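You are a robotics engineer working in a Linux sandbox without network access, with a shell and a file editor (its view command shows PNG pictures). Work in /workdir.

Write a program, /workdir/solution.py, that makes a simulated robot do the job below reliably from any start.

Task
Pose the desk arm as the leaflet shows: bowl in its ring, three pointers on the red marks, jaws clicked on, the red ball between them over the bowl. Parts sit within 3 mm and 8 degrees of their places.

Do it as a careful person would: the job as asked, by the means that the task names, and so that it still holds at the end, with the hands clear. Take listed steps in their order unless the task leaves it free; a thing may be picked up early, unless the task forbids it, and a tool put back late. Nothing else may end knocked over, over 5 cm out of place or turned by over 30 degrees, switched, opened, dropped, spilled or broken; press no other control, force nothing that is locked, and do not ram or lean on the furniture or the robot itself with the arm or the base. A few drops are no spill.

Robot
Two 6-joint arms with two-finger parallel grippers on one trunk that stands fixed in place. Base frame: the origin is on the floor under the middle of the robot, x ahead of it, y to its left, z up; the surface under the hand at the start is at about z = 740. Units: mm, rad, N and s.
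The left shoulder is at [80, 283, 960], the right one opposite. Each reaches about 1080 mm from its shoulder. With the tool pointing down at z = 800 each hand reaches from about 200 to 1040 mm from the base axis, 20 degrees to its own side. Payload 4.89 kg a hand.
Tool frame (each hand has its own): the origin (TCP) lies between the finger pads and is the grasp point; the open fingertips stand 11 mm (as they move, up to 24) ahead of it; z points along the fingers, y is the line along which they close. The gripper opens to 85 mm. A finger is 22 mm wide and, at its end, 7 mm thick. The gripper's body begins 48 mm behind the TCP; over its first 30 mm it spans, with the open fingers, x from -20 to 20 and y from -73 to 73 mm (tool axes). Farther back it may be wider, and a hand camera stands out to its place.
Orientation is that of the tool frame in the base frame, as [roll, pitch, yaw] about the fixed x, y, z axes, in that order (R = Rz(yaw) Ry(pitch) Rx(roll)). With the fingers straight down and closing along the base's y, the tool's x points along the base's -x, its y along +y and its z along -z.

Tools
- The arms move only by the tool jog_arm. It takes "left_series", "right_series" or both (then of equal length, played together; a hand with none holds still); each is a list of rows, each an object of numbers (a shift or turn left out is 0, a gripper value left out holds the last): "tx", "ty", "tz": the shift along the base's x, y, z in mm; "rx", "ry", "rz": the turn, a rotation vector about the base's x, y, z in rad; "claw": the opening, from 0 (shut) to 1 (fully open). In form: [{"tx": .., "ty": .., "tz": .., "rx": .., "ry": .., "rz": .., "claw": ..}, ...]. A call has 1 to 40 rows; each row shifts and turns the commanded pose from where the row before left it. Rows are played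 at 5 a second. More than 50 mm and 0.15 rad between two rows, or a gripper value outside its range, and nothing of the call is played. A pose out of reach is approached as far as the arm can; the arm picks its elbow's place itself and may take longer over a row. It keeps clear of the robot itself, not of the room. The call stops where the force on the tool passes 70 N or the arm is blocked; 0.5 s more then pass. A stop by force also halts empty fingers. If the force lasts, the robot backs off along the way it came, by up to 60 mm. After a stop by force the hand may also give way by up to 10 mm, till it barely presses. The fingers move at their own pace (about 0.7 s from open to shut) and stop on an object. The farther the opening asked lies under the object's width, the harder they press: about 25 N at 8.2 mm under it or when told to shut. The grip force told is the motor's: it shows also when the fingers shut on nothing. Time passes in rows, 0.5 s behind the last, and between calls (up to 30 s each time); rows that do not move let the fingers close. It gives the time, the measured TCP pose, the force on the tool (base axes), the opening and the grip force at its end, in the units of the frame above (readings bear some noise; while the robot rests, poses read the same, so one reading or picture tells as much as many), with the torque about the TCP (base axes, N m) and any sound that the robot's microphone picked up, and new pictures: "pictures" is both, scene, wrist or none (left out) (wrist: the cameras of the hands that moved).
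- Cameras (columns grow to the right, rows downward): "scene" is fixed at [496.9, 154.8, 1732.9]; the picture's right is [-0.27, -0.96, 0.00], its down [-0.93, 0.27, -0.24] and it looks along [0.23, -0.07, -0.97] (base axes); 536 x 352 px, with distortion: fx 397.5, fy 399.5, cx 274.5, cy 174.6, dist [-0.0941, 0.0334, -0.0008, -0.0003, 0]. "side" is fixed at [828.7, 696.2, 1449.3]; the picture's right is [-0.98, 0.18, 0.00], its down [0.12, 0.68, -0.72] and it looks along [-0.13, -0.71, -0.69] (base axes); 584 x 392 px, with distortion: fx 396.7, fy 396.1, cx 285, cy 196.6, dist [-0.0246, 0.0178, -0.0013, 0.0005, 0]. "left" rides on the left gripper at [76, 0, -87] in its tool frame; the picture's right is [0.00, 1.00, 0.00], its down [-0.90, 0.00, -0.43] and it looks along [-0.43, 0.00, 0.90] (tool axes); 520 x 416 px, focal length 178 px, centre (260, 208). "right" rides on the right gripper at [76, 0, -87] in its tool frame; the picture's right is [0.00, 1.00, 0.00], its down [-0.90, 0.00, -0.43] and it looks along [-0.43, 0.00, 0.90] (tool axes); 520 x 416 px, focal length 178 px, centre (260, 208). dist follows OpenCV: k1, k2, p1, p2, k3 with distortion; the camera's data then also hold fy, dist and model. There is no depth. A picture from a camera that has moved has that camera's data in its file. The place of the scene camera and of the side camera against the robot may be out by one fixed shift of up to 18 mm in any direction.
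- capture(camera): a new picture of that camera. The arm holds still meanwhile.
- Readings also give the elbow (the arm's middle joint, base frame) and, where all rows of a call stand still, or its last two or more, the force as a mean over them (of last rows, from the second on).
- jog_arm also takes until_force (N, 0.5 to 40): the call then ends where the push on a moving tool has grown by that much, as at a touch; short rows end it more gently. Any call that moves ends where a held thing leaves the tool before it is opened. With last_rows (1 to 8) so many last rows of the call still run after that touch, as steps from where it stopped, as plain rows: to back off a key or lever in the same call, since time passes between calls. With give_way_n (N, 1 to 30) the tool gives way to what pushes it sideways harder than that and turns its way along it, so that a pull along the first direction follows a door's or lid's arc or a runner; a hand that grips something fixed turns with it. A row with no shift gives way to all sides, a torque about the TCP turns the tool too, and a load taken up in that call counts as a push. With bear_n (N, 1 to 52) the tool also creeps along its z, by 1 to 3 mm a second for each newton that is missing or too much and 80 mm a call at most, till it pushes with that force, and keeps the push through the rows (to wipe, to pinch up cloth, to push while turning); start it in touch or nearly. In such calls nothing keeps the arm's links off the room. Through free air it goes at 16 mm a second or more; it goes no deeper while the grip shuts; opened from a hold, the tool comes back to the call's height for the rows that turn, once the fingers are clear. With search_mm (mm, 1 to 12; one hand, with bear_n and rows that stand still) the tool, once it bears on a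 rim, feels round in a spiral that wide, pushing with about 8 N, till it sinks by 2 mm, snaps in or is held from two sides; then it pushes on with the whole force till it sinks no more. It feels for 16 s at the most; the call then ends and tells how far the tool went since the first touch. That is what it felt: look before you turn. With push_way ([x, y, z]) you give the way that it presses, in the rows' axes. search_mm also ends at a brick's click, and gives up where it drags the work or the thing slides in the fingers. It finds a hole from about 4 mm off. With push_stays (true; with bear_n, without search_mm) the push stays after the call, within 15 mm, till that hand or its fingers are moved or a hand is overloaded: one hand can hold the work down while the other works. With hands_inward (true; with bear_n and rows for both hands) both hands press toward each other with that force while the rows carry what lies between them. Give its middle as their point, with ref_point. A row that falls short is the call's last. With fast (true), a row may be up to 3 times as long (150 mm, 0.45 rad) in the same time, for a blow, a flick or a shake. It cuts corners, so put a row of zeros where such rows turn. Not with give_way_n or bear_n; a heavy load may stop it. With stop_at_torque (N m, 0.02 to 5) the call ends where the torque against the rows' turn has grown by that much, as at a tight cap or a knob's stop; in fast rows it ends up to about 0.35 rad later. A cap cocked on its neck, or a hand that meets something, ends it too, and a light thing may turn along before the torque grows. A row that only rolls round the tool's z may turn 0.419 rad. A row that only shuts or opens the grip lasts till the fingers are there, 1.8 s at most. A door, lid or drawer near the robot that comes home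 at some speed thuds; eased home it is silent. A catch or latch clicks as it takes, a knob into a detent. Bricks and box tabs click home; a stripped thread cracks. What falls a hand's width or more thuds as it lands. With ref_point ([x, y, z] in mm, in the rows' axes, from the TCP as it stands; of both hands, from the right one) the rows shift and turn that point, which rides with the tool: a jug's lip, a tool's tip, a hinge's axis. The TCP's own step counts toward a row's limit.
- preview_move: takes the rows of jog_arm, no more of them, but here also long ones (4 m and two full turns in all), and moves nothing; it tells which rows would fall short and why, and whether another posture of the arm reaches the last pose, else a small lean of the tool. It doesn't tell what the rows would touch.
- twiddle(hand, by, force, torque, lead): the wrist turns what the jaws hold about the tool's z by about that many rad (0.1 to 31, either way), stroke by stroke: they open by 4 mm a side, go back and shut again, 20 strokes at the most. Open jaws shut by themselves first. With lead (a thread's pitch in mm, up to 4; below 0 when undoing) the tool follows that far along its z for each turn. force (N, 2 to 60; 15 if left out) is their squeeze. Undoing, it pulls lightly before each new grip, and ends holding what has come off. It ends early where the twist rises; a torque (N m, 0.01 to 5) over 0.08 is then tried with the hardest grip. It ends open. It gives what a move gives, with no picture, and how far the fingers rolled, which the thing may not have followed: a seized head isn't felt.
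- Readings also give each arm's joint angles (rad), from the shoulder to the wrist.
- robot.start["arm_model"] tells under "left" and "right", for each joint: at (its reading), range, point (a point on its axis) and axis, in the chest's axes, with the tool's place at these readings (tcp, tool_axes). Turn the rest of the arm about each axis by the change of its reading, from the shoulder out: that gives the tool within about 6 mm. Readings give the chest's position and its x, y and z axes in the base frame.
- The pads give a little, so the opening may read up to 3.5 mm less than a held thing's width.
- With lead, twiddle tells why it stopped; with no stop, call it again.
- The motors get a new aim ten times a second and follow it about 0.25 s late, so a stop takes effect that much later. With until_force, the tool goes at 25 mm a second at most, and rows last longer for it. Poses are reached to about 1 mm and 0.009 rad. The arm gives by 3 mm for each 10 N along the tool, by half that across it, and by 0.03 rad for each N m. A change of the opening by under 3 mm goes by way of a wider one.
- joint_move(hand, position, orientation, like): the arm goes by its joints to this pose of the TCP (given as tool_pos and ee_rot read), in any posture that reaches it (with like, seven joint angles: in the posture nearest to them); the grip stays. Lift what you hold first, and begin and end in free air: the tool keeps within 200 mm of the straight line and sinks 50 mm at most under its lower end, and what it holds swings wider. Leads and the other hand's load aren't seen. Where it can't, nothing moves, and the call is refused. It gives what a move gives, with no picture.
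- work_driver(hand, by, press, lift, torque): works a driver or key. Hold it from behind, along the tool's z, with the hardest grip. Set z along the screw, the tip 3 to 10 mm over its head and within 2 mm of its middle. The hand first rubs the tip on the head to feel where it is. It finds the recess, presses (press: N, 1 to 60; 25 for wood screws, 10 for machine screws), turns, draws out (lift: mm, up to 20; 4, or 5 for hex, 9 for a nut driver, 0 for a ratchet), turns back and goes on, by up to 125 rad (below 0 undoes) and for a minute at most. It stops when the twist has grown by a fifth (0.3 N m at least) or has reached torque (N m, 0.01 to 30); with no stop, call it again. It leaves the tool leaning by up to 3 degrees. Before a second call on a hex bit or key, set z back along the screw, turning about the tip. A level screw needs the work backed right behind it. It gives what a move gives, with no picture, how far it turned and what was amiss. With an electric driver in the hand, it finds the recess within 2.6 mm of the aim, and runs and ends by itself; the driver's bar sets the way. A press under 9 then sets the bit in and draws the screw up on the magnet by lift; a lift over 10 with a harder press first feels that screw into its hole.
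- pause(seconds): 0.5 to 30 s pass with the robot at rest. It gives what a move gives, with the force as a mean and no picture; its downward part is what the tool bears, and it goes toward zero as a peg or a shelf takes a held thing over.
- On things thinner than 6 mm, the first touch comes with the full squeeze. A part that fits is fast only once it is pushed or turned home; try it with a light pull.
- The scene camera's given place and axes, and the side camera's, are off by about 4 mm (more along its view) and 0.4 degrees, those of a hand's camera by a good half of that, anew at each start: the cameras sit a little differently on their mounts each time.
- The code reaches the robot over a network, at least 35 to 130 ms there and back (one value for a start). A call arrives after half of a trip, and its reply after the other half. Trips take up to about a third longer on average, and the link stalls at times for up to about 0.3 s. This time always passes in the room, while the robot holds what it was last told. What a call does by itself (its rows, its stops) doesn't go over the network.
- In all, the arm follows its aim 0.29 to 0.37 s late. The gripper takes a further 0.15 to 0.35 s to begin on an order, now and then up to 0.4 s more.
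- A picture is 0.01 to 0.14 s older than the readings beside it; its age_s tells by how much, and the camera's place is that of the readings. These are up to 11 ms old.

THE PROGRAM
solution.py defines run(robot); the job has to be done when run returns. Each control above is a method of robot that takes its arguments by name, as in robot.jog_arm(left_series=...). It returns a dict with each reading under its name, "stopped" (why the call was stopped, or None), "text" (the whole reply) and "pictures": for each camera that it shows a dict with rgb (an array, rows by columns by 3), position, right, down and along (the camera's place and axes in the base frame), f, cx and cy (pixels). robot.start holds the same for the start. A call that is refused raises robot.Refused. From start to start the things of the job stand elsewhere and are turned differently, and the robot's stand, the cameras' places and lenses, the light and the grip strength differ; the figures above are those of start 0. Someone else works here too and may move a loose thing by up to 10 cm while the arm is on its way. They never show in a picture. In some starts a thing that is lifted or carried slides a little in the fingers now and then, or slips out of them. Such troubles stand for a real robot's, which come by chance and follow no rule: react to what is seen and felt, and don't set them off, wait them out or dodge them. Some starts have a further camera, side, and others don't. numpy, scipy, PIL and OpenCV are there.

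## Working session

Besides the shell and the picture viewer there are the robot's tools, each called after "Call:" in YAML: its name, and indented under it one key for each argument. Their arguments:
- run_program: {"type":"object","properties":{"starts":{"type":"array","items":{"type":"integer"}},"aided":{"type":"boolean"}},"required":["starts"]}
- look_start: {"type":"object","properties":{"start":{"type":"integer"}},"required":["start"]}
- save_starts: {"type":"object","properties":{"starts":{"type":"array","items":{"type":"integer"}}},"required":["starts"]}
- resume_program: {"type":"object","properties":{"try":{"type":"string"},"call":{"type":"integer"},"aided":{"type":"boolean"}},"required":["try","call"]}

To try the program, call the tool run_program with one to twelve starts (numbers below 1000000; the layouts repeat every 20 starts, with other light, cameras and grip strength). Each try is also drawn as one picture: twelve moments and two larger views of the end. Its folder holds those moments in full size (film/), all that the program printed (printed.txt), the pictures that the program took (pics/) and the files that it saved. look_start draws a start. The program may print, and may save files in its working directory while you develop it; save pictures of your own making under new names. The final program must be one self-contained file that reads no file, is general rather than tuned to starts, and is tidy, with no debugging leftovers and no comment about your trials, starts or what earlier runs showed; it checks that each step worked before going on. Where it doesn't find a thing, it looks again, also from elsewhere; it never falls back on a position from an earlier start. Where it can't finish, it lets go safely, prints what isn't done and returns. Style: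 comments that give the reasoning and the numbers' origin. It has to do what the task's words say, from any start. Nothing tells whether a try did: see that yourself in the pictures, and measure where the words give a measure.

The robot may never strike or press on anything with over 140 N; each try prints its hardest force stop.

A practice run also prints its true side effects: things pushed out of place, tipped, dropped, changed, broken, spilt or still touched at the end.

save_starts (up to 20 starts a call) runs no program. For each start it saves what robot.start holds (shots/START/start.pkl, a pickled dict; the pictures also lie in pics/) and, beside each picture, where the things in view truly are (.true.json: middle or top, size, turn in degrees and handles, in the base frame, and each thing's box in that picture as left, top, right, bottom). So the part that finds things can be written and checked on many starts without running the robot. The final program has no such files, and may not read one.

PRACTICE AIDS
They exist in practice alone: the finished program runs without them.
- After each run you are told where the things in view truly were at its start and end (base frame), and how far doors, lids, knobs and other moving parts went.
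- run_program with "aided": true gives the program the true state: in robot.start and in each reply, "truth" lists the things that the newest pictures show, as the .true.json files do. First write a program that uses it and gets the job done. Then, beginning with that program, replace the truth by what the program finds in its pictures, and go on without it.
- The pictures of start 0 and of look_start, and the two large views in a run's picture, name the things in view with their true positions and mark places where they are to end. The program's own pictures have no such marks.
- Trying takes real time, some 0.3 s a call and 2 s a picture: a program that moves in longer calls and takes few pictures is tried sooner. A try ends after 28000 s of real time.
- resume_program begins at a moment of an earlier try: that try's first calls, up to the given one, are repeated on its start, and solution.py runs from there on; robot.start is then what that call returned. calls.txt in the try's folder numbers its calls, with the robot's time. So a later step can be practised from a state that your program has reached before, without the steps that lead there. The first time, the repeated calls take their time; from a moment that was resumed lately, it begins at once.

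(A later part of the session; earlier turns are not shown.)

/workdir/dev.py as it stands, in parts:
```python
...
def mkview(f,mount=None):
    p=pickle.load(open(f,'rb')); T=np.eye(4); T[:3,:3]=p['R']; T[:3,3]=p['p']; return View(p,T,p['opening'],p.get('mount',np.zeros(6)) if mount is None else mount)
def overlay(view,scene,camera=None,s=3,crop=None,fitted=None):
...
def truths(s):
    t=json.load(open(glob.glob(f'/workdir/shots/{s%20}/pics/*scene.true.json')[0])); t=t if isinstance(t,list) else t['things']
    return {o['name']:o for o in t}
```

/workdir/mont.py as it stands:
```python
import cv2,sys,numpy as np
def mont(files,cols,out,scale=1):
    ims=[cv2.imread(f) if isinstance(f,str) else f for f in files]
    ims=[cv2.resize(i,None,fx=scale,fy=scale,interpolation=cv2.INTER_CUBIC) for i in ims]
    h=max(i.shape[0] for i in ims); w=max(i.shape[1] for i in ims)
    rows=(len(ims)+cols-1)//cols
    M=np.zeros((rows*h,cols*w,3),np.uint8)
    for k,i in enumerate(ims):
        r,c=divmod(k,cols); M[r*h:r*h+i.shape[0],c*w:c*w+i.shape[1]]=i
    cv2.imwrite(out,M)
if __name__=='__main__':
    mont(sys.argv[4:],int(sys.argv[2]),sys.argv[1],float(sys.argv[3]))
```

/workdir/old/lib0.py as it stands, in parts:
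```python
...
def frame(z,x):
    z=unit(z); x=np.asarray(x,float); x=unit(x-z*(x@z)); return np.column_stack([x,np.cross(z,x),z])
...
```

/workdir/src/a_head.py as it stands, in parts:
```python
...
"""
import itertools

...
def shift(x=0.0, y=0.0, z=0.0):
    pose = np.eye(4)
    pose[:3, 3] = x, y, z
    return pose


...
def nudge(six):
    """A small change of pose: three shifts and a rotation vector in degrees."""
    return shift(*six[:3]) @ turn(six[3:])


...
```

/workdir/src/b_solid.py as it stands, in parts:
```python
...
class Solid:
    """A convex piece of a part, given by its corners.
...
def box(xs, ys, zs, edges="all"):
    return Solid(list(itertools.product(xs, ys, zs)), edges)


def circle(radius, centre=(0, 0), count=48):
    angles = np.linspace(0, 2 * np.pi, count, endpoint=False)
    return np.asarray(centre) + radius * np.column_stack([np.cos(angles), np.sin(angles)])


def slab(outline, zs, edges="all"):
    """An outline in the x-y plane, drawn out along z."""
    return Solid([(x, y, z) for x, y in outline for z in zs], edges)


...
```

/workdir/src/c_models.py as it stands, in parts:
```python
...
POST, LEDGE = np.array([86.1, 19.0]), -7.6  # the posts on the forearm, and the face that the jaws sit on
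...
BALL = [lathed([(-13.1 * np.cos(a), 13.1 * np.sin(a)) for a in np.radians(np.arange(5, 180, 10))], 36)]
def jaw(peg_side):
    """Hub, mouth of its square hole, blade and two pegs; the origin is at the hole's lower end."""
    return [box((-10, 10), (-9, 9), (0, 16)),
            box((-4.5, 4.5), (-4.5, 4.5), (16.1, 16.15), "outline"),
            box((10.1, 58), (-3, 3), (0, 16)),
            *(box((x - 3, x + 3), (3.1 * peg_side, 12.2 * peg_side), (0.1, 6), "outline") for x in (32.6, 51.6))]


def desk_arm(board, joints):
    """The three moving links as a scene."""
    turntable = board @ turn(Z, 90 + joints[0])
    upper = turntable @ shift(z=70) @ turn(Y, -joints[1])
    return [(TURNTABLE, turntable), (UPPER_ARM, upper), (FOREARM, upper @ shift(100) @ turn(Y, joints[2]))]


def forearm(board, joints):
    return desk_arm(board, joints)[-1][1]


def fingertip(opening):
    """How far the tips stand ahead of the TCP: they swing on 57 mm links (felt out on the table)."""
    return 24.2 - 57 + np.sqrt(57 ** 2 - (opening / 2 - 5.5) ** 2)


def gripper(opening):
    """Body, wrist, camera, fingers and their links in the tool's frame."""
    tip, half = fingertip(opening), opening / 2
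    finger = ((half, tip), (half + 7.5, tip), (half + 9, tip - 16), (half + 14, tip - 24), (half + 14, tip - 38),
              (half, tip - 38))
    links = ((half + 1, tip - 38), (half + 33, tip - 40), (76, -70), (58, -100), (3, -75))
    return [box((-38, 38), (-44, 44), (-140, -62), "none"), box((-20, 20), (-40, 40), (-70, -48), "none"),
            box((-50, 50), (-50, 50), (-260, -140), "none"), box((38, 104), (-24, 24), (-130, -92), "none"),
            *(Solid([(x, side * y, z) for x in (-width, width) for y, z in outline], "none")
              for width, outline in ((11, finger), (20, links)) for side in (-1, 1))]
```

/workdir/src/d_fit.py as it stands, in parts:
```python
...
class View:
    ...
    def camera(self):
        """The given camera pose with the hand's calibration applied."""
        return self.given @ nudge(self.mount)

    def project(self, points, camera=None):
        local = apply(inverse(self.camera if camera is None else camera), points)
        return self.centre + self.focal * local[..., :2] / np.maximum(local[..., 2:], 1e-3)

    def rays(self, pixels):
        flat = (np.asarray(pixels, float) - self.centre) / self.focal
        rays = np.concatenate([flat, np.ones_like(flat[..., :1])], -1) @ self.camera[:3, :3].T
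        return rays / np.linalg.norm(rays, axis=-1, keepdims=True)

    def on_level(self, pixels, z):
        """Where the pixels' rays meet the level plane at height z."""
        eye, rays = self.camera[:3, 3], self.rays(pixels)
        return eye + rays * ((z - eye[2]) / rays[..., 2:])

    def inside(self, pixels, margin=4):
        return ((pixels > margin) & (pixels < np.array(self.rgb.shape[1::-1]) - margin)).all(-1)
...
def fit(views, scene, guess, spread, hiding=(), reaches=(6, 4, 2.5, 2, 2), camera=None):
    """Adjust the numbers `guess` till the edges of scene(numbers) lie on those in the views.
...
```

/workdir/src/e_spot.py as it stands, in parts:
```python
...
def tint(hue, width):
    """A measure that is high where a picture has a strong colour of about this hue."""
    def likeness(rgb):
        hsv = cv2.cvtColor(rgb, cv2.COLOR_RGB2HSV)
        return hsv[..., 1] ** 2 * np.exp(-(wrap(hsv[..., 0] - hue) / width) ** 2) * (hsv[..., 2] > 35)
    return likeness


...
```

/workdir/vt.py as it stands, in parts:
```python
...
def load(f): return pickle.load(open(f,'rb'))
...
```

```bash
cd /workdir; sed -n 331,800p src/g_job.py; cat src/dbg.py; cat dev.py
```

```text
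        for offset in ((0, 0), (0.8, 0), (-0.8, 0), (0, 0.8), (0, -0.8), (1.6, 0), (-1.6, 0)):
            self.check_hold()
            seat = self.place(jaw) @ shift(*offset)
            self.carry(shift(z=15) @ seat)
            height = self.lower(self.holding_at(seat), 2.5, 2.5)
            if "snap" in self.link.heard or height < 3:
                break
            self.carry(shift(z=16) @ seat)
        self.release(25)

    def ball_placed(self):
        self.find(self.ball)
        return gap(self.ball.pose, self.place(self.ball))[0] < 2.5

    def lay_ball(self):
        hand, ball = self.hand, self.ball
        ball.pose = shift(*ball.pose[:3, 3])
        self.pick(ball, [pinch((0, 0, -7), 26, yaw) for yaw in (0, -45, 45, -90, 90)], 38, 26)
        facing = self.place(ball) @ tool_pose((0, 0, 0), -90)

        def over(height):
            return shift(z=height) @ facing @ shift(*-self.in_hand[:3, 3]) @ self.in_hand

        self.bring(ball, over(25))
        self.check_hold()
        self.carry(over(5))
        self.lower(self.holding_at(over(0)), 0, 1.5)
        self.release(33)

    def let_go(self):
        hand = self.hand
        if self.held and hand.opening > 1.5 and len(self.trail) > 1:
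            hand.play(hand.rows(self.trail[:0:-1], 25, 7.5)) or hand.play(hand.rows(self.trail[:1], 3, 7.5), until_force=3)
        if self.held:
            self.held.pose, self.held = hand.pose @ self.in_hand, None
        hand.grip(min(FULL_OPENING, hand.opening + 7))
        hand.play(hand.rows([hand.pose @ shift(z=-50)], 10, 7.5))

    def steps(self):
        return [("the bowl into its ring", self.bowl_placed, self.move_bowl),
                ("the pointers onto the red marks", self.arm_posed, self.pose_arm),
                ("the orange jaw onto its post", lambda: self.jaw_placed(self.orange), lambda: self.mount_jaw(self.orange)),
                ("the white jaw onto its post", lambda: self.jaw_placed(self.white), lambda: self.mount_jaw(self.white)),
                ("the pointers onto the red marks", self.arm_posed, self.pose_arm),
                ("the red ball onto the pegs", self.ball_placed, self.lay_ball)]

    def achieve(self, check, act):
        for _ in range(5):
            try:
                if check():
                    return True
                act()
            except Trouble as trouble:
                print("Trouble:", trouble)
                self.let_go()
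        return False


def run(robot):
    job = Job(robot)
    job.use(job.right)
    for name, check, act in job.steps():
        if not job.achieve(check, act):
            print("Not done:", name)
            break
    job.hand.park()


# ================= development only
import pickle, sys, time, traceback
np.set_printoptions(precision=2, suppress=True, linewidth=200)
_S = dict(n=0, truth={}, t0=time.time(), calls=0, job=None)
def _p(P): return f"{P[:3,3]} rpy {Rotation.from_matrix(P[:3,:3]).as_euler('xyz',True).round(1)}"
def _log(*a): print(f"[{_S['calls']} t{_S['job'].link.readings.get('time',0):.0f}]", *a)
_call = Link.call
def _c(self, control, **k):
    r = _call(self, control, **k); _S['calls'] += 1
    for t in r.get('truth') or []: _S['truth'][t['name']] = t
    h = [l for l in r['text'].splitlines() if 'heard' in l]
    if r['stopped'] or h: _log('   ', control, r['stopped'], h)
    return r
Link.call = _c
def _look(self):
    pic = self.link.call("capture", camera=self.side)["pictures"][self.side]
    v = View(pic, self.pose, self.opening, self.mount); v.n = _S['n']; _S['n'] += 1
    pickle.dump(dict({k: pic[k] for k in ('rgb','position','right','down','along','f','cx','cy')}, p=self.pose[:3,3], R=self.pose[:3,:3], opening=self.opening, side=self.side, mount=self.mount.copy(),
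        board=self.board, joints=_S['job'].joints.copy()), open(f'v{v.n:03d}.pkl', 'wb'))
    return v
Hand.look = _look
_fit = fit
def fit(views, scene, guess, *a, **k):
    n, q = _fit(views, scene, guess, *a, **k); who = sys._getframe(1).f_code.co_name; who2 = sys._getframe(2).f_code.co_name
    tj = [_S['truth'].get(x, {}).get('now') for x in ('arm turntable', 'upper arm link', 'forearm link')]
    _log('  fit', who2, who, [v.n for v in views], n, f'{q:.2f}', tj if _S['truth'] and who in ('read_joints', 'calibrate') else '')
    return n, q
def _wrap(cls, name, show=None):
    f = getattr(cls, name)
    def g(self, *a, **k):
        r = f(self, *a, **k)
        _log(name, *[x.name for x in a if isinstance(x, Thing)], r if isinstance(r, (bool, np.bool_, float)) else '', show(self, *a) if show else '')
        return r
    setattr(cls, name, g)
def _rel(j, t): return '' if t.pose is None else _p(t.pose) + ' | rel ' + _p(inverse(j.place(t)) @ t.pose)
_wrap(Bench, 'calibrate', lambda j, *a: _p(j.board))
_wrap(Bench, 'examine', lambda j, t, *a: _rel(j, t))
_wrap(Job, 'pick', lambda j, *a: f"{_p(j.in_hand)} op {j.hand.opening}")
_wrap(Job, 'check_hold', lambda j: f"{_p(j.in_hand)} op {j.hand.opening}")
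_wrap(Job, 'lower', lambda j, p, *a: f"{j.hand.pose[:3,3]-p[:3,3]} F {j.hand.reading('force')}")
_wrap(Job, 'lead', lambda j, *a: f"{j.joints} F {j.hand.reading('force')} M {j.hand.reading('moment')}")
_wrap(Job, 'release')
_slide = Hand.slide
def _sl(self, way, **k):
    r = _slide(self, way, **k); f = sys._getframe(1)
    if f.f_code.co_name == 'lower' and _S['job'].held.name.endswith('jaw'):
        F = forearm(_S['job'].board, _S['job'].joints)[:3, :3].T
        _log('      ', F @ (self.pose[:3, 3] - f.f_locals['pose'][:3, 3]), F @ self.reading('force'))
    return r
Hand.slide = _sl
_init = Bench.__init__
def _i(self, robot): _S['job'] = self; _init(self, robot)
Bench.__init__ = _i
_run = run
def run(robot):
    try: _run(robot)
    except Exception: print(traceback.format_exc())
    print('real', round(time.time() - _S['t0']), 'cpu', round(time.process_time()), 'pics', _S['n'], 'calls', _S['calls'])
for f in ('a_head','b_solid','c_models','d_fit','e_spot','f_hand'): exec(open(f'/workdir/src/{f}.py').read())
import pickle,glob,json,time
from mont import mont
np.set_printoptions(precision=2,suppress=True,linewidth=170)
def mkview(f,mount=None):
    p=pickle.load(open(f,'rb')); T=np.eye(4); T[:3,:3]=p['R']; T[:3,3]=p['p']; return View(p,T,p['opening'],p.get('mount',np.zeros(6)) if mount is None else mount)
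def overlay(view,scene,camera=None,s=3,crop=None,fitted=None):
    camera=view.camera if camera is None else camera
    e=Edges(view,camera,scene,fitted or len(scene),2)
    im=cv2.resize((255*(view.rgb.clip(0,255)/255)**.7).astype(np.uint8)[...,::-1].copy(),None,fx=s,fy=s,interpolation=cv2.INTER_CUBIC)
    px=e.found-e.offset[:,None]*e.normal
    for p,o,w in zip(px,e.offset,e.weight):
        c=(0,255,0) if abs(o)<.5 and w>.15 else (0,255,255) if abs(o)<1 and w>.15 else (0,0,255) if w>.15 else (255,0,255)
        cv2.circle(im,tuple(int(v) for v in ((p+.5)*s-.5)*16),16,c,-1,cv2.LINE_AA,4)
    if crop: im=im[crop[1]*s:crop[3]*s,crop[0]*s:crop[2]*s]
    return im
def truths(s):
    t=json.load(open(glob.glob(f'/workdir/shots/{s%20}/pics/*scene.true.json')[0])); t=t if isinstance(t,list) else t['things']
    return {o['name']:o for o in t}
```

```bash
cd /workdir; cat mont.py; cat ik.py | head -60; ls shots; python3 -c "
exec(open('dev.py').read())
for k,v in truths(0).items(): print(k,v)
"
```

```text
import cv2,sys,numpy as np
def mont(files,cols,out,scale=1):
    ims=[cv2.imread(f) if isinstance(f,str) else f for f in files]
    ims=[cv2.resize(i,None,fx=scale,fy=scale,interpolation=cv2.INTER_CUBIC) for i in ims]
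    h=max(i.shape[0] for i in ims); w=max(i.shape[1] for i in ims)
    rows=(len(ims)+cols-1)//cols
    M=np.zeros((rows*h,cols*w,3),np.uint8)
    for k,i in enumerate(ims):
        r,c=divmod(k,cols); M[r*h:r*h+i.shape[0],c*w:c*w+i.shape[1]]=i
    cv2.imwrite(out,M)
if __name__=='__main__':
    mont(sys.argv[4:],int(sys.argv[2]),sys.argv[1],float(sys.argv[3]))
import numpy as np,pickle,cv2
M=pickle.load(open('/workdir/shots/0/start.pkl','rb'))['arm_model']
M={s:{k:np.array(v,float) for k,v in M[s].items() if k in('axis','point','at','tcp','tool_axes','range')} for s in('left','right')}
def fk(side,q,full=False):
    m=M[side]; R=np.eye(3); t=np.array([0,0,960.]); pts=[]; axs=[]
    for i in range(7):
        ax=m['axis'][i]; p=m['point'][i]; pts.append(R@p+t); axs.append(R@ax)
        Ri=cv2.Rodrigues(ax*(q[i]-m['at'][i]))[0]
        t=t+R@(p-Ri@p); R=R@Ri
    P=R@m['tcp']+t; T=R@m['tool_axes'].T
    return (P,T,np.array(pts),np.array(axs)) if full else (P,T)
def ik(side,P,T,q0=None):
    q=np.array(M[side]['at'] if q0 is None else q0,float); lo,hi=M[side]['range'].T
    for it in range(60):
        p,R,pts,axs=fk(side,q,True); e=np.r_[P-p,300*cv2.Rodrigues(T@R.T)[0].ravel()]
        if np.linalg.norm(e)<.1: break
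        J=np.vstack([np.cross(axs,p-pts).T,300*axs.T]); J[:,2]=0
        d=J.T@np.linalg.solve(J@J.T+400*np.eye(6),e); q=np.clip(q+d*min(1,.3/np.abs(d).max()),lo,hi)
    return q,np.linalg.norm(e)
0
1
10
11
12
13
14
15
16
17
18
19
2
3
4
5
6
7
8
9
target bowl {'name': 'target bowl', 'centre': [839.0, -170.0, 778.0], 'size': [134.0, 131.0, 77.0], 'yaw': 149.0, 'tilt': 0, 'foot_top_z': [740.0, 817.0], 'box': [335, 75, 388, 126]}
red trial ball {'name': 'red trial ball', 'centre': [865.0, 305.0, 758.0], 'size': [26.0, 26.0, 26.0], 'yaw': 90.0, 'tilt': 0, 'foot_top_z': [744.0, 771.0], 'box': [173, 142, 184, 152]}
orange jaw {'name': 'orange jaw', 'centre': [722.0, 279.0, 748.0], 'size': [64.0, 50.0, 16.0], 'yaw': 89.0, 'tilt': 0, 'foot_top_z': [740.0, 756.0], 'box': [188, 190, 215, 206]}
white jaw {'name': 'white jaw', 'centre': [804.0, 280.0, 748.0], 'size': [66.0, 44.0, 16.0], 'yaw': 107.0, 'tilt': 0, 'foot_top_z': [740.0, 756.0], 'box': [180, 162, 207, 173]}
green trial ball {'name': 'green trial ball', 'centre': [865.0, 355.0, 758.0], 'size': [26.0, 26.0, 26.0], 'yaw': 90.0, 'tilt': 0, 'foot_top_z': [744.0, 771.0], 'box': [154, 147, 165, 157]}
arm turntable {'name': 'arm turntable', 'centre': [764.0, -55.0, 794.0], 'moves': 'turns', 'axis': [0.0, 0.0, 1.0], 'pivot': [765.0, -55.0, 773.0], 'now': -30.0, 'shut_open': [-60.0, 75.0], 'box': [312, 130, 337, 161]}
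yellow trial ball {'name': 'yellow trial ball', 'centre': [865.0, 255.0, 758.0], 'size': [26.0, 26.0, 26.0], 'yaw': 90.0, 'tilt': 0, 'foot_top_z': [744.0, 771.0], 'box': [192, 136, 202, 147]}
green bus lead {'name': 'green bus lead', 'centre': [753.0, 600.0, 743.0], 'corners': [[692.0, 621.0, 742.0], [689.0, 588.0, 742.0], [831.0, 574.0, 747.0], [831.0, 626.0, 747.0]], 'top_z': 748.0}
upper arm link {'name': 'upper arm link', 'centre': [801.0, 9.0, 810.0], 'moves': 'turns', 'axis': [0.87, -0.5, 0.0], 'pivot': [765.0, -55.0, 810.0], 'now': -0.0, 'shut_open': [-5.0, 100.0], 'box': [274, 120, 332, 149]}
green bus plug {'name': 'green bus plug', 'centre': [854.0, 626.0, 747.0], 'size': [16.0, 15.0, 51.0], 'yaw': -90.0, 'tilt': 90, 'foot_top_z': [740.0, 755.0], 'box': [57, 174, 64, 181]}
forearm link {'name': 'forearm link', 'centre': [842.0, 79.0, 809.0], 'moves': 'turns', 'axis': [-0.87, 0.5, 0.0], 'pivot': [815.0, 32.0, 810.0], 'now': 0.0, 'shut_open': [-20.0, 90.0], 'box': [245, 111, 294, 142]}
leaflet {'name': 'leaflet', 'centre': [1004.0, 229.0, 873.0], 'size': [420.0, 193.0, 265.0], 'yaw': -87.0, 'tilt': 0, 'foot_top_z': [740.0, 1005.0], 'box': [70, -10, 281, 150]}
```

```bash
cd /workdir; cat runs/010_start3/printed.txt | cut -c1-220
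```

```text
[5 t9]   fit use board_guesses [0] [-0.01 -2.37  0.2 ] 0.78 
[20 t38]   fit g calibrate [1, 2, 3, 4, 5] [ -2.64   1.19   5.88   0.56   0.23   0.28  -1.93  -1.43   1.02   0.06 -29.99   0.25   0.46] 0.93 [-30.0, -0.0, 0.0]
[20 t38] calibrate True [ 766.06 -105.81  741.02] rpy [0.  0.  0.3]
[29 t53]   fit examine fit_thing [7, 8] [-1.82 -1.57  0.79  0.03  0.28 -0.  ] 0.96 
[29 t53] examine bowl True [ 841.7  -268.66  740.79] rpy [0.  0.3 0. ] | rel [ 126.29 -355.29   -8.23] rpy [ 0.   0.3 -0.3]
[33 t63]   fit still_there fit_thing [9] [ 0.26  0.57  0.03 -0.01 -0.01  0.04] 0.98 
[35 t66]   fit still_there fit_thing [10] [ 0.11  0.72  0.05 -0.03  0.    0.06] 0.89 
[41 t75] pick bowl  [ -0.37 -42.75  84.64] rpy [-179.8  -15.2  -90. ] op 5.1
[43 t82]   fit g check_hold [11] [ 1.58  0.46 -0.74 -0.94  0.16  0.13] 0.92 
[43 t82] check_hold  [  1.5  -41.17  84.59] rpy [-180.   -16.1  -89.8] op 5.1
[45 t84]   fit g check_hold [12] [ 0.27  0.13  0.48  0.15 -0.08 -0.31] 0.89 
[45 t84] check_hold  [  1.45 -41.22  84.96] rpy [-179.9  -15.9  -90.2] op 5.1
[61 t107] lower -0.48501702110002043 [-0.61 -0.74 -0.49] F [-0.1  1.1  2.1]
[63 t111] release  
[69 t121]   fit examine fit_thing [13, 14] [-0.09  0.17  0.26 -0.2   0.28  0.  ] 0.98 
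[69 t121] examine bowl True [713.17  85.46 748.88] rpy [-0.3  0.2  0.1] | rel [-0.62 -0.58 -0.14] rpy [-0.3  0.2 -0.1]
[87 t157]   fit g calibrate [15, 16, 17, 18, 19] [ -1.66   1.34   3.54  -0.03  -0.21   0.06  -1.13   1.06  -0.91  -0.15 -30.02   0.27   0.5 ] 0.93 [-30.0, -0.0, 0.0]
[87 t157] calibrate True [ 764.93 -104.76  740.11] rpy [0.  0.  0.1]
[93 t170]   fit measure_joints read_joints [20, 21] [-29.91   0.17   0.19] 0.87 [-30.0, -0.0, 0.0]
[110 t198]   fit lead read_joints [22] [-30.    15.56   0.53] 0.84 [-30.0, 15.1, -0.6]
[112 t202]   fit lead read_joints [23] [-29.87  30.94   0.3 ] 0.80 [-29.8, 30.3, -1.2]
[114 t205]   fit lead read_joints [24] [-29.87  44.62  -0.82] 0.83 [-29.8, 44.2, -1.6]
[116 t207]   fit lead read_joints [25] [-29.89  44.67  -0.98] 0.82 [-29.8, 44.3, -1.6]
[118 t208]   fit lead read_joints [26] [-30.09  44.85  -0.01] 0.80 [-30.0, 44.3, -1.5]
[118 t208] lead  [-30.09  44.85  -0.01] F [-0.5 -2.7 -5.7] M [ 0.44 -0.19 -0.1 ]
[120 t212]   fit lead read_joints [27] [-29.89  44.56  14.94] 0.87 [-29.6, 44.1, 13.7]
[122 t215]   fit lead read_joints [28] [-30.04  44.24  29.07] 0.89 [-29.9, 44.0, 28.4]
[124 t218]   fit lead read_joints [29] [-30.04  44.12  43.28] 0.90 [-29.7, 43.9, 42.8]
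[126 t220]   fit lead read_joints [30] [-30.1   44.32  43.86] 0.91 [-29.8, 44.0, 43.1]
[128 t222]   fit lead read_joints [31] [-29.9   44.21  43.77] 0.91 [-29.6, 44.1, 43.4]
[130 t223]   fit lead read_joints [32] [-29.82  44.39  43.98] 0.90 [-29.5, 44.3, 43.6]
[132 t225]   fit lead read_joints [33] [-29.94  44.9   44.55] 0.92 [-29.6, 44.6, 43.8]
[132 t225] lead  [-29.94  44.9   44.55] F [ 3.4  9.1 -7.2] M [ 0.78 -0.47 -0.19]
[134 t228]   fit lead read_joints [34] [-13.38  44.92  44.67] 0.90 [-13.2, 44.9, 44.3]
[136 t232]   fit lead read_joints [35] [ 2.58 45.3  45.26] 0.92 [2.8, 45.1, 44.7]
[138 t235]   fit lead read_joints [36] [15.43 45.28 45.2 ] 0.91 [15.6, 45.3, 45.0]
[140 t236]   fit lead read_joints [37] [14.89 45.41 45.67] 0.90 [15.2, 45.3, 45.1]
[142 t238]   fit lead read_joints [38] [15.   45.42 45.73] 0.90 [15.2, 45.3, 45.2]
[144 t240]   fit lead read_joints [39] [15.13 45.45 45.73] 0.90 [15.3, 45.3, 45.3]
[146 t242]   fit lead read_joints [40] [15.03 45.39 45.52] 0.91 [15.3, 45.4, 45.3]
[148 t244]   fit lead read_joints [41] [15.01 45.41 45.67] 0.91 [15.3, 45.3, 45.3]
[150 t245]   fit lead read_joints [42] [15.26 45.34 45.5 ] 0.90 [15.3, 45.3, 45.3]
[150 t245] lead  [15.26 45.34 45.5 ] F [ 3.3 -2.4 -1.4] M [-0.11  0.09  0.3 ]
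[152 t251] release  
[158 t259]   fit measure_joints read_joints [43, 44] [15.43 45.23 45.15] 0.88 [15.3, 45.3, 45.3]
[167 t278]   fit examine fit_thing [46, 47] [-0.41 -0.91  0.11 -1.03 -0.06 -1.05] 0.93 
[167 t278] examine orange jaw True [612.93 183.12 740.11] rpy [ -1.   -0.1 112.9] | rel [ 161.36   50.3  -133.73] rpy [-1.   0.   7.4]
[171 t287]   fit still_there fit_thing [48] [ 0.06  0.05 -0.05 -0.    0.   -0.14] 0.97 
[173 t290]   fit still_there fit_thing [49] [-0.4   0.28 -0.14  0.01 -0.   -0.2 ] 0.94 
[178 t297] pick orange jaw  [-1.96  0.77 27.21] rpy [180.    0.2  -0.2] op 18.0
[180 t302]   fit g check_hold [50] [ 0.05 -0.72 -0.46 -0.03 -0.52 -0.09] 0.91 
[180 t302] check_hold  [-2.01  0.05 26.73] rpy [179.9  -0.3  -0.3] op 18.0
[183 t307]        [-0.35  0.59 14.14] [-0.87  0.24  0.2 ]
[184 t308]        [-0.35  0.59 13.14] [ 0.44 -0.64 -0.  ]
[185 t309]        [-0.23  0.66 11.94] [-0.18  0.47 -0.2 ]
[186 t311]        [-0.47 -0.21  9.84] [-0.04 -0.51  0.8 ]
[188 t314]        [-0.21 -0.38  7.84] [-0.18  0.47  0.  ]
[189 t315]        [-0.5  -0.3   6.74] [-0.16  0.56 -0.3 ]
[190 t316]        [-0.44  0.3   4.74] [ 0.05  0.92 -1.  ]
[191 t318]        [-0.02 -0.03  3.74] [-0.5  -0.69 -0.9 ]
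[192 t319]        [ 0.37 -0.13  3.74] [-2.97  0.51 -1.6 ]
[193 t320]        [0.02 0.48 2.24] [-0.25 -0.14  0.3 ]
[194 t322]        [-0.11  0.41  1.44] [-0.16  0.15  1.  ]
[196 t325]        [-0.2   0.44  0.94] [-0.21  1.1   2.2 ]
[198 t328]     jog_arm None ['heard: snap']
[198 t328]        [ 0.06  0.26 -0.26] [ 0.33  0.43 -1.  ]
[198 t328] lower -0.25913898336045804 [-0.27 -0.01 -0.26] F [-0.5  0.2 -1. ]
[200 t332] release  
[206 t340]   fit examine fit_thing [51, 52] [ 0.21  0.35 -0.4   0.51  0.5  -0.54] 0.96 
[206 t340] examine orange jaw True [704.23  41.03 872.97] rpy [  0.1   0.6 105. ] | rel [ 0.18  0.41 -0.65] rpy [ 0.1  0.7 -0.6]
[215 t356]   fit examine fit_thing [54, 55] [ 0.21  1.01  0.58  0.4  -0.4   0.33] 0.92 
[215 t356] examine white jaw True [805.95 252.73 740.58] rpy [   0.4   -0.4 -137.7] | rel [ 176.7  -116.32 -133.28] rpy [  0.5  -0.4 116.8]
[219 t362]   fit still_there fit_thing [56] [-0.4   0.06 -0.03 -0.    0.    0.22] 0.94 
[221 t366]   fit still_there fit_thing [57] [-0.22  0.03 -0.13  0.   -0.    0.06] 0.93 
[227 t374] pick white jaw  [-1.63 -0.29 27.21] rpy [179.9  -0.2   0.3] op 17.9
[229 t381]   fit g check_hold [58] [ 0.25 -0.26  0.18 -0.02 -0.49 -0.39] 0.90 
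[229 t381] check_hold  [-1.48 -0.54 27.38] rpy [179.9  -0.7  -0.1] op 17.9
[232 t386]        [ 0.47 -0.69 12.48] [ 0.09 -0.44 -0.3 ]
[233 t388]        [ 0.34 -0.76 10.28] [ 0.49  0.28 -0.1 ]
[234 t389]        [0.59 0.52 8.08] [-0.14 -0.48 -0.8 ]
[235 t390]        [0.46 0.45 6.18] [0.11 0.39 0.1 ]
[236 t391]        [0.04 0.05 6.08] [ 0.8   1.75 -0.4 ]
[237 t393]        [-0.43 -0.13  4.38] [3.17 0.57 0.6 ]
[238 t394]        [-0.06 -0.65  3.08] [0.65 1.58 0.1 ]
[239 t395]        [ 0.01 -0.78  1.98] [0.59 0.25 0.2 ]
[240 t397]        [-0.34 -0.16  1.08] [ 2.21 -1.76  0.2 ]
[241 t398]        [-0.24 -0.19  0.68] [3.72 0.31 1.09]
[242 t399]        [-0.14 -0.21  0.68] [0.93 0.36 0.3 ]
[243 t401]        [0.1  0.65 0.08] [ 0.12 -2.94  0.4 ]
[244 t402]        [ 0.15  0.85 -0.22] [ 1.1  -1.65  1.  ]
[245 t403]        [ 0.15  0.12 -0.02] [1.37 0.45 1.  ]
[246 t405]        [ 0.37  0.16 -0.62] [1.26 0.79 0.7 ]
[247 t406]     jog_arm None ['heard: snap']
[247 t406]        [ 0.49  0.23 -1.72] [3.53 1.51 1.  ]
[247 t406] lower -1.7178162689286864 [-0.36  0.42 -1.72] F [-2.4  3.   1. ]
[249 t410] release  
[255 t418]   fit examine fit_thing [59, 60] [-0.06 -0.56 -0.68  0.04  0.78  0.23] 0.96 
[255 t418] examine white jaw True [741.55  51.55 871.23] rpy [ -0.    0.9 105.7] | rel [ 0.32 -0.37 -2.39] rpy [-0.   1.   0.1]
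[259 t423]   fit still_there fit_thing [61] [ 0.    0.43  0.   -0.    0.   -0.3 ] 0.98 
[261 t426]   fit still_there fit_thing [62] [-0.2   0.26  0.06  0.   -0.   -0.14] 0.94 
[267 t435] pick white jaw  [-2.07 -0.49 26.93] rpy [179.8   0.4  -0.2] op 18.1
[268 t441]     jog_arm None ['heard: pop']
[269 t441]   fit g check_hold [63] [-0.31  0.17  0.36 -0.03 -0.22  0.16] 0.89 
[269 t441] check_hold  [-2.42 -0.32 27.28] rpy [179.7   0.2  -0. ] op 18.1
[272 t446]        [ 0.57  0.63 14.1 ] [-0.62 -0.35 -0.5 ]
[273 t447]        [-0.49  0.93 13.3 ] [0.61 1.08 1.  ]
[274 t448]        [-0.41  0.49 10.8 ] [ 0.08  0.29 -0.7 ]
[275 t450]        [ 0.44 -0.58  9.9 ] [ 0.22  0.04 -1.1 ]
[276 t451]        [ 0.43 -0.58  8.  ] [-0.26 -0.55  0.1 ]
[277 t452]        [-0.39  0.58  6.  ] [ 0.01 -0.73  0.5 ]
[278 t453]        [0.74 0.17 4.3 ] [-0.21 -0.77  0.5 ]
[279 t455]        [0.67 0.29 3.  ] [ 3.82 -0.44  0.89]
[280 t456]        [0.52 0.12 2.  ] [5.23 0.52 0.89]
[281 t458]        [0.52 0.12 1.6 ] [ 5.31 -0.33  1.29]
[282 t459]        [0.08 0.04 0.9 ] [ 7.97 -0.45  1.89]
[284 t462]        [ 0.41 -0.26 -0.1 ] [ 5.87 -0.91  0.29]
[285 t463]        [ 0.27 -0.02 -0.3 ] [ 9.16 -1.41  0.39]
[286 t465]        [ 0.24 -0.11 -0.6 ] [7.6  0.07 0.39]
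[287 t466]        [ 0.16 -0.4  -1.  ] [ 8.38 -1.6   0.79]
[288 t467]        [ 0.01 -0.57 -1.3 ] [10.87 -0.84  1.99]
[290 t470]        [ 0.02 -0.15 -1.4 ] [ 8.34 -2.11  0.59]
[291 t472]        [-0.17 -0.1  -2.2 ] [ 8.31 -0.34  1.19]
[292 t473]        [-0.12  0.09 -2.7 ] [ 8.09 -1.52  2.79]
[293 t475] lower -3.2974024316320083 [-0.16 -0.14 -3.3 ] F [-1.9  8.5  1.4]
[295 t480] release  
[301 t487]   fit examine fit_thing [64, 65] [ 0.38 -0.56 -1.01  0.06  3.09 -0.02] 0.97 
[301 t487] examine white jaw True [741.53  51.77 869.29] rpy [ -0.    2.5 105.6] | rel [ 0.53 -0.41 -4.33] rpy [-0.   2.6  0. ]
Trouble: there is no room to take hold of the white jaw
[309 t497]   fit examine fit_thing [66, 67] [-0.02  0.05  0.4  -0.17 -0.06  0.01] 0.95 
[309 t497] examine white jaw True [741.48  51.75 869.69] rpy [ -0.2   2.5 105.6] | rel [ 0.52 -0.35 -3.93] rpy [-0.2  2.5  0.1]
Trouble: there is no room to take hold of the white jaw
[317 t506]   fit examine fit_thing [68, 69] [-0.13 -0.18 -0.52  0.11  0.03  0.03] 0.97 
[317 t506] examine white jaw True [741.7   51.65 869.18] rpy [ -0.1   2.5 105.6] | rel [ 0.38 -0.53 -4.44] rpy [-0.1  2.6  0.1]
Trouble: there is no room to take hold of the white jaw
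Not done: the white jaw onto its post
real 399 cpu 35 pics 70 calls 320
```

View /workdir/start0/pics/000_side.png

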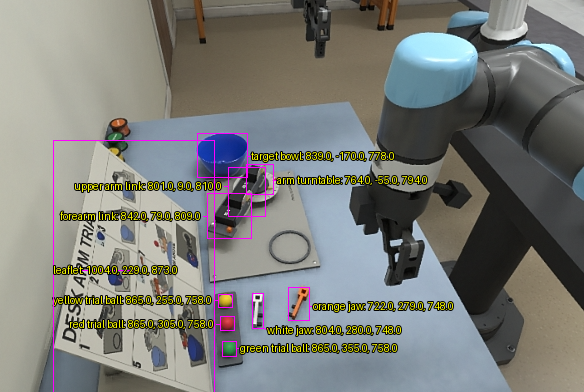

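```bash
cd /workdir; grep -n "" runs/010_start8/printed.txt | sed -n '/white jaw True/,$p' | cut -c1-200 | tail -50; cat runs/010_start11/printed.txt | cut -c1-200 | tail -25
```

```text
110:[298 t486]   fit lead read_joints [65] [14.73 44.86 45.41] 0.85 [15.1, 45.2, 46.1]
111:[300 t488]   fit lead read_joints [66] [15.21 45.35 45.85] 0.84 [15.3, 45.3, 46.0]
112:[302 t489]   fit lead read_joints [67] [15.18 45.32 45.6 ] 0.85 [15.3, 45.4, 45.9]
113:[304 t491]   fit lead read_joints [68] [14.96 45.38 45.74] 0.85 [15.0, 45.4, 45.9]
114:[306 t493]   fit lead read_joints [69] [15.   45.11 45.93] 0.81 [15.1, 45.2, 45.8]
115:[308 t495]   fit lead read_joints [70] [15.16 45.09 45.77] 0.84 [15.3, 45.1, 45.7]
116:[310 t496]   fit lead read_joints [71] [14.93 44.72 45.05] 0.83 [15.2, 45.0, 45.5]
117:[310 t496] lead  [14.93 44.72 45.05] F [ 3.3 -4.6 -1.5] M [-0.18 -0.25  0.18]
118:[312 t502] release  
119:[318 t513]   fit measure_joints read_joints [72, 73] [15.13 44.77 45.11] 0.90 [15.2, 45.0, 45.4]
120:[328 t535]   fit examine fit_thing [75, 76] [-0.42  0.34  4.74  0.   -0.    0.  ] 1.00 
121:[328 t535] examine red ball True [914.81 305.16 757.74] rpy [ 0. -0.  0.] | rel [ 122.8  -191.27 -128.12] rpy [   0.3    0.1 -105.2]
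122:[332 t544]   fit still_there fit_thing [77] [-0.4  -0.15  0.02  0.    0.    0.01] 1.00 
123:[334 t547]   fit still_there fit_thing [78] [-0.84 -0.14 -0.07 -0.   -0.    0.  ] 1.00 
124:[337 t552] pick red ball  [-0.05  0.25 16.66] rpy [-179.7    0.1 -180. ] op 25.8
125:[339 t557]   fit g check_hold [79] [ 0.88  0.16  0.53 -0.    0.67 -0.  ] 1.00 
126:[339 t557] check_hold  [ 0.84  0.41 17.2 ] rpy [-179.7   -0.6 -180. ] op 25.8
127:[351 t575] lower -0.4705414357315476 [-0.31  0.32 -0.47] F [-0.1 -0.8  0.2]
128:[353 t579] release  
129:[359 t587]   fit examine fit_thing [80, 81] [-1.31  0.28  3.15 -0.    0.   -0.  ] 0.57 
130:[359 t587]   fit examine fit_thing [80, 81] [0. 0. 0. 0. 0. 0.] 0.00 
131:[359 t587]   fit examine fit_thing [80, 81] [0. 0. 0. 0. 0. 0.] 0.00 
132:[359 t587]   fit examine fit_thing [80, 81] [0. 0. 0. 0. 0. 0.] 0.00 
133:[359 t587] examine red ball False 
134:[363 t592] examine red ball False 
135:[369 t599] examine red ball False 
136:[372 t602] examine red ball False 
137:[378 t612] examine red ball False 
138:Trouble: the red ball was not found
139:[384 t622] examine red ball False 
140:[388 t625] examine red ball False 
141:[391 t629] examine red ball False 
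142:[394 t632] examine red ball False 
143:[400 t643] examine red ball False 
144:Trouble: the red ball was not found
145:[406 t652] examine red ball False 
146:[410 t655] examine red ball False 
147:[413 t659] examine red ball False 
148:[416 t662] examine red ball False 
149:[422 t673] examine red ball False 
150:Trouble: the red ball was not found
151:[428 t682] examine red ball False 
152:[435 t691] examine red ball False 
153:[438 t697] examine red ball False 
154:[441 t700] examine red ball False 
155:[450 t715]   fit examine fit_thing [106, 107] [ 0.08 -0.99 -1.08  0.   -0.   -0.  ] 0.22 
156:[450 t715] examine red ball False 
157:Trouble: the red ball was not found
158:Not done: the red ball onto the pegs
159:real 551 cpu 52 pics 108 calls 453
[166 t269]   fit lead read_joints [40] [15.06 45.53 46.14] 0.88 [15.0, 45.4, 45.8]
[168 t271]   fit lead read_joints [41] [14.87 45.31 45.81] 0.90 [14.9, 45.4, 45.7]
[170 t273]   fit lead read_joints [42] [14.98 45.37 45.57] 0.90 [15.0, 45.4, 45.6]
[172 t275]   fit lead read_joints [43] [14.82 45.28 45.33] 0.90 [14.8, 45.4, 45.5]
[172 t275] lead  [14.82 45.28 45.33] F [ 1.2 -5.5 -5.6] M [ 0.06 -0.22 -0.02]
[174 t280] release  
[181 t283]   fit measure_joints read_joints [44] [14.83 45.29 45.31] 0.88 [14.7, 45.4, 45.5]
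[190 t304]   fit examine fit_thing [46, 47] [-0.55 -1.47 -1.1  -1.28  2.5   0.74] 0.73 
[190 t304] examine orange jaw True [648.33  10.41 738.9 ] rpy [-1.3  2.5 84.7] | rel [  94.23   87.87 -134.63] rpy [ -1.3   2.5 -19.9]
Trouble: there is no room to take hold of the orange jaw
[198 t319]   fit examine fit_thing [48, 49] [-0.29 -0.08  1.41 -0.68  1.07  0.1 ] 0.67 
[198 t319]   fit examine fit_thing [48, 49] [-1.01 -0.51 -0.3   0.47 -0.73  0.7 ] 0.96 
[198 t319] examine orange jaw True [648.32  16.94 739.7 ] rpy [ 0.5 -0.7 84.7] | rel [ 100.55   86.23 -133.83] rpy [  0.5  -0.8 -19.9]
Trouble: there is no room to take hold of the orange jaw
[206 t334]   fit examine fit_thing [50, 51] [-0.11 -0.21 -0.18 -1.32 -0.08  0.02] 0.96 
[206 t334] examine orange jaw True [648.52  16.81 739.51] rpy [-0.9 -0.8 84.7] | rel [ 100.38   86.07 -134.01] rpy [ -0.8  -0.8 -19.9]
Trouble: there is no room to take hold of the orange jaw
[214 t348]   fit examine fit_thing [52, 53] [ 0.18 -0.12 -0.18 -0.12  0.06  0.03] 0.97 
[214 t348] examine orange jaw True [648.66  16.98 739.34] rpy [-1.  -0.7 84.7] | rel [ 100.5    85.9  -134.19] rpy [ -1.   -0.8 -19.9]
Trouble: there is no room to take hold of the orange jaw
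[222 t363]   fit examine fit_thing [54, 55] [ 0.01 -0.03  0.34  0.3   0.27 -0.01] 0.96 
[222 t363] examine orange jaw True [648.68  16.98 739.68] rpy [-0.7 -0.5 84.7] | rel [ 100.5    85.88 -133.84] rpy [ -0.7  -0.5 -19.9]
Trouble: there is no room to take hold of the orange jaw
Not done: the orange jaw onto its post
real 283 cpu 30 pics 56 calls 225
```

```bash
cd /workdir; cat > t18.py <<'E'
exec(open('dev.py').read())
ims=[]
for n in (80,81):
    f=f'runs/010_start8/v{n:03d}.pkl'; v=mkview(f); p=pickle.load(open(f,'rb'))
    B=p['board']; J=p['joints']
    ledge=forearm(B,J)@shift(POST[0],0,LEDGE)
    ball=ledge@shift(42.1,0,15)
    sc=[(BALL,ball),(jaw(-1),ledge@shift(y=19)),(jaw(1),ledge@shift(y=-19))]+desk_arm(B,J)
    c=v.project(ball[:3,3]).astype(int); print(ball[:3,3],c)
    ims.append(overlay(v,sc,s=7,crop=(c[0]-45,c[1]-45,c[0]+45,c[1]+45),fitted=1))
    t=tint(355,12)(v.rgb.clip(0,255)); t=cv2.resize((t*255).clip(0,255).astype(np.uint8)[c[1]-45:c[1]+45,c[0]-45:c[0]+45],None,fx=7,fy=7)
    ims.append(cv2.cvtColor(t,cv2.COLOR_GRAY2BGR))
mont(ims,2,'v/a.png')
E
python3 t18.py
```

```text
[762.32 137.16 886.59] [259 124]
[762.32 137.16 886.59] [262 122]
```

View /workdir/v/a.png

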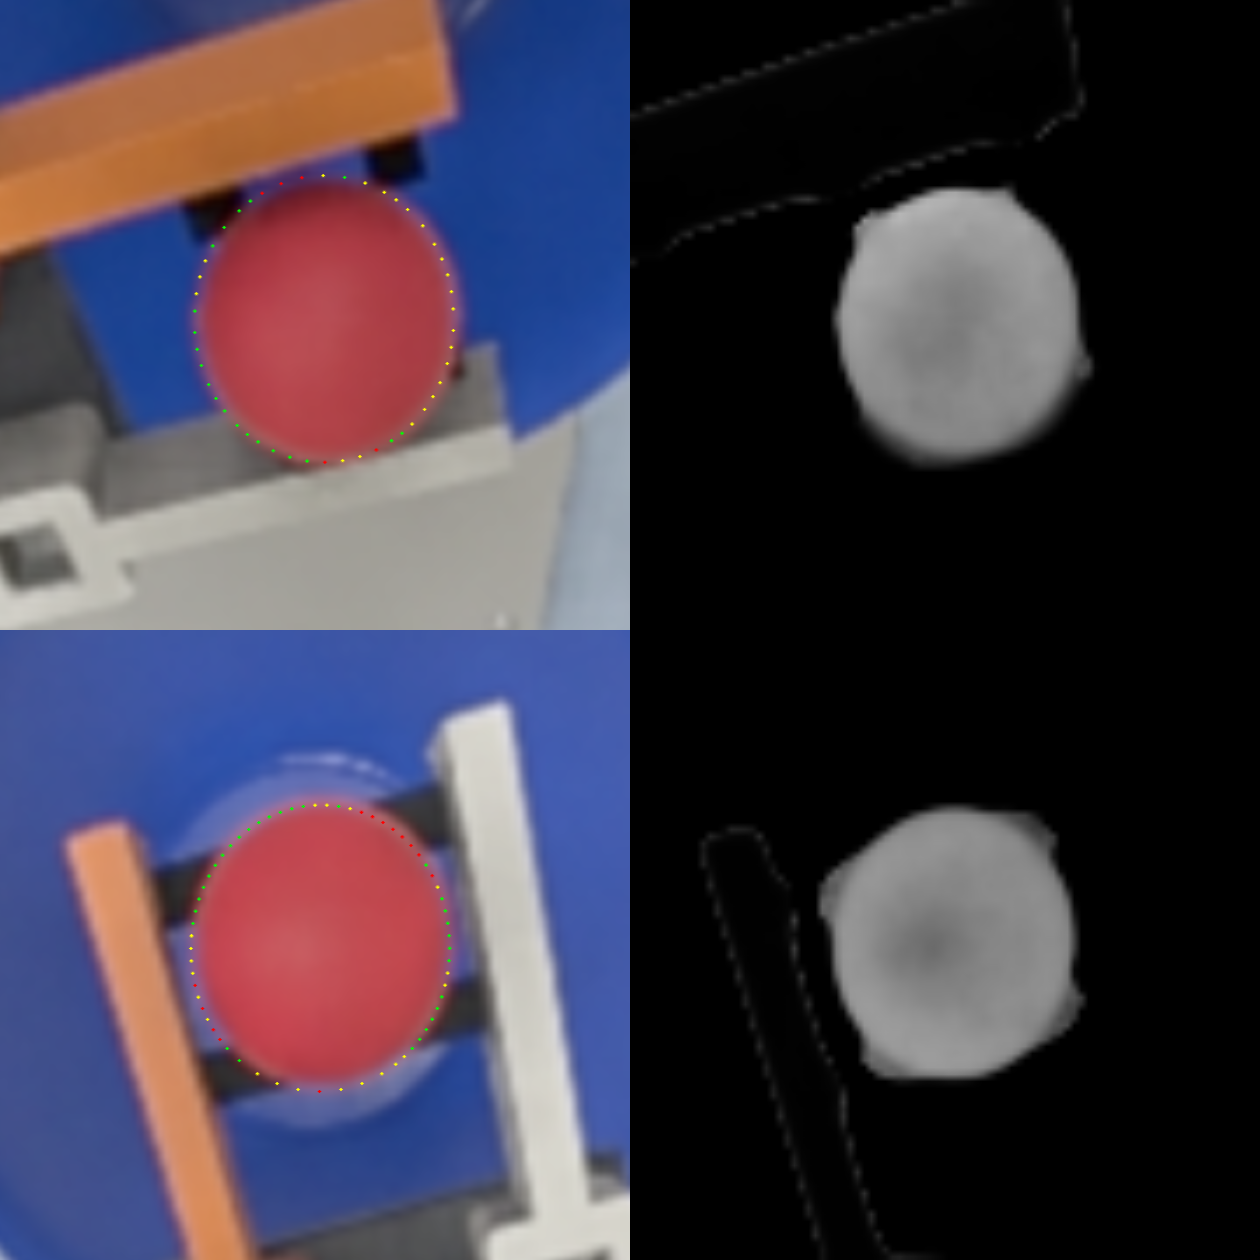

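```bash
cd /workdir; cp -r src old/src_010; python3 - <<'E'
import re
def sub(f,a,b,c=1):
    s=open(f).read(); assert a in s,(f,a); open(f,'w').write(s.replace(a,b,c))
f='src/c_models.py'
s=open(f).read(); i=s.index('def gripper(opening):')
s=s[:i]+'''def gripper(opening):
    """The palm, the fingers and their inner and outer links in the tool's frame."""
    tip, half = fingertip(opening), opening / 2
    finger = ((half, tip), (half + 7.5, tip), (half + 9, tip - 16), (half + 14, tip - 24), (half + 14, tip - 38),
              (half, tip - 38))
    inner = ((half, tip - 38), (half + 15, tip - 38), (half + 15, tip - 50), (20, -80), (3, -75))
    outer = ((half, tip - 38), (half + 24, tip - 38), (half + 32, tip - 46), (67, -70), (67, -90), (40, -100))
    return [box((-20, 20), (-40, 40), (-70, -48), "none"),
            *(Solid([(x, side * y, z) for x in (-width, width) for y, z in outline], "none")
              for width, outline in ((11, finger), (20, inner), (15, outer)) for side in (-1, 1))]


# The gripper's body, the wrist and the camera's housing.
WRIST = [slab(circle(44, count=8), (-140, -66), "none"), slab(circle(55, count=8), (-260, -140), "none"),
         box((38, 104), (-24, 24), (-130, -92), "none")]


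'''
open(f,'w').write(s)
sub('src/a_head.py','import itertools','import copy\nimport itertools')
sub('src/d_fit.py','''    def project(self''','''    def through(self, measure):
        """The same view with a measure of its colours as a grey picture."""
        view = copy.copy(self)
        view.rgb = np.dstack([100 * measure(self.rgb.clip(0, 255))] * 3).astype(np.float32)
        return view

    def project(self''')
sub('src/d_fit.py','''    def rays(self, pixels):
        flat = (np.asarray(pixels, float) - self.centre) / self.focal
        rays = np.concatenate([flat, np.ones_like(flat[..., :1])], -1) @ self.camera[:3, :3].T
        return rays / np.linalg.norm(rays, axis=-1, keepdims=True)

    def on_level(self, pixels, z):
        """Where the pixels' rays meet the level plane at height z."""
        eye, rays = self.camera[:3, 3], self.rays(pixels)
        return eye + rays * ((z - eye[2]) / rays[..., 2:])

''','')
E
cat > t19.py <<'E'
exec(open('dev.py').read())
def run(d,ns,guess,sp=(6,6,6,.01,.01,.01)):
    vs=[mkview(f'runs/{d}/v{n:03d}.pkl') for n in ns]; p=pickle.load(open(f'runs/{d}/v{ns[0]:03d}.pkl','rb'))
    B=p['board']; J=p['joints']; ledge=forearm(B,J)@shift(POST[0],0,LEDGE)
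    g=ledge@shift(42.1,0,15) if guess is None else shift(*guess)
    hid=[(jaw(-1),ledge@shift(y=19)),(jaw(1),ledge@shift(y=-19))]+desk_arm(B,J)
    def red(rgb): return ((rgb[...,0]-rgb[...,1:].max(-1)*1.0)/(rgb.max(-1)+30)).clip(0)
    for nm,V in (('rgb',vs),('tint',[v.through(tint(355,12)) for v in vs]),('tint20',[v.through(tint(350,18)) for v in vs]),('red',[v.through(red) for v in vs])):
        for off in ((0,0,0),(3,-3,3)):
            n,q=fit(V,lambda n:[(BALL,shift(*off)@g@nudge(n))],np.zeros(6),sp,hid,(8,5,3,2,2))
            print(d,ns,nm,(shift(*off)@g@nudge(n))[:3,3],round(q,2))
run('010_start8',(80,81),None)
run('010_start8',(75,76),(915,305,757))
run('010_start8',(77,),(915,305,757.7),(1,1,.3,.1,.1,1))
run('010_start8',(78,),(915,305,757.7),(1,1,.3,.1,.1,1))
E
python3 t19.py; grep -n "ball" runs/009_start7/printed.txt | cut -c1-150;  grep -n "fit_thing" runs/009_start7/printed.txt | tail -2
```

```text
010_start8 (80, 81) rgb [762.69 137.65 886.51] 0.97
010_start8 (80, 81) rgb [764.2  136.1  890.44] 0.39
010_start8 (80, 81) tint [763.31 136.97 885.33] 0.64
010_start8 (80, 81) tint [763.29 136.95 885.4 ] 0.63
010_start8 (80, 81) tint20 [763.02 137.4  884.46] 0.77
010_start8 (80, 81) tint20 [763.09 137.37 884.62] 0.74
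010_start8 (80, 81) red [763.06 137.5  886.7 ] 0.8
010_start8 (80, 81) red [763.05 137.49 886.72] 0.82
010_start8 (75, 76) rgb [914.81 305.17 757.77] 1.0
010_start8 (75, 76) rgb [914.81 305.16 757.78] 1.0
010_start8 (75, 76) tint [914.67 305.01 756.32] 0.94
010_start8 (75, 76) tint [914.67 305.   756.35] 0.93
010_start8 (75, 76) tint20 [914.66 304.97 756.19] 0.93
010_start8 (75, 76) tint20 [914.65 304.99 756.25] 0.94
010_start8 (75, 76) red [914.58 305.24 758.94] 0.93
010_start8 (75, 76) red [914.68 305.29 759.15] 0.94
010_start8 (77,) rgb [914.46 305.01 757.71] 1.0
010_start8 (77,) rgb [918.   302.51 760.7 ] 0.23
010_start8 (77,) tint [914.75 304.7  757.69] 0.86
010_start8 (77,) tint [917.99 302.08 760.7 ] 0.14
010_start8 (77,) tint20 [914.94 304.65 757.7 ] 0.84
010_start8 (77,) tint20 [917.95 301.99 760.7 ] 0.14
010_start8 (77,) red [914.79 304.22 757.7 ] 0.75
010_start8 (77,) red [918.01 302.1  760.7 ] 0.16
010_start8 (78,) rgb [914.01 305.01 757.62] 1.0
010_start8 (78,) rgb [917.89 301.73 760.7 ] 0.24
010_start8 (78,) tint [913.81 304.84 757.61] 1.0
010_start8 (78,) tint [918.24 302.61 760.71] 0.06
010_start8 (78,) tint20 [913.73 304.8  757.61] 1.0
010_start8 (78,) tint20 [917.89 301.75 760.69] 0.1
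010_start8 (78,) red [914.42 304.34 757.67] 0.92
010_start8 (78,) red [917.99 302.06 760.7 ] 0.1
118:[380 t626] examine red ball True [764.58 354.89 757.5 ] rpy [0. 0. 0.] | rel [ 123.79 -189.53 -128.96] rpy [   0.2    0.1 -104.9]
121:[392 t645] pick red ball  [-0.16 -0.28 16.8 ] rpy [-179.9    0.3  180. ] op 26.0
127:[410 t675] examine red ball True [613.89 187.61 887.61] rpy [-0.3  0.3 15. ] | rel [ 0.43 -0.81  0.6 ] rpy [ -0.    0.3 -89.9]
120:[386 t637]   fit still_there fit_thing [89] [-0.78 -0.1  -0.08 -0.    0.   -0.  ] 1.00 
126:[410 t675]   fit examine fit_thing [91, 92] [ 0.33  0.56  0.73  0.   -0.    0.  ] 0.87 
```

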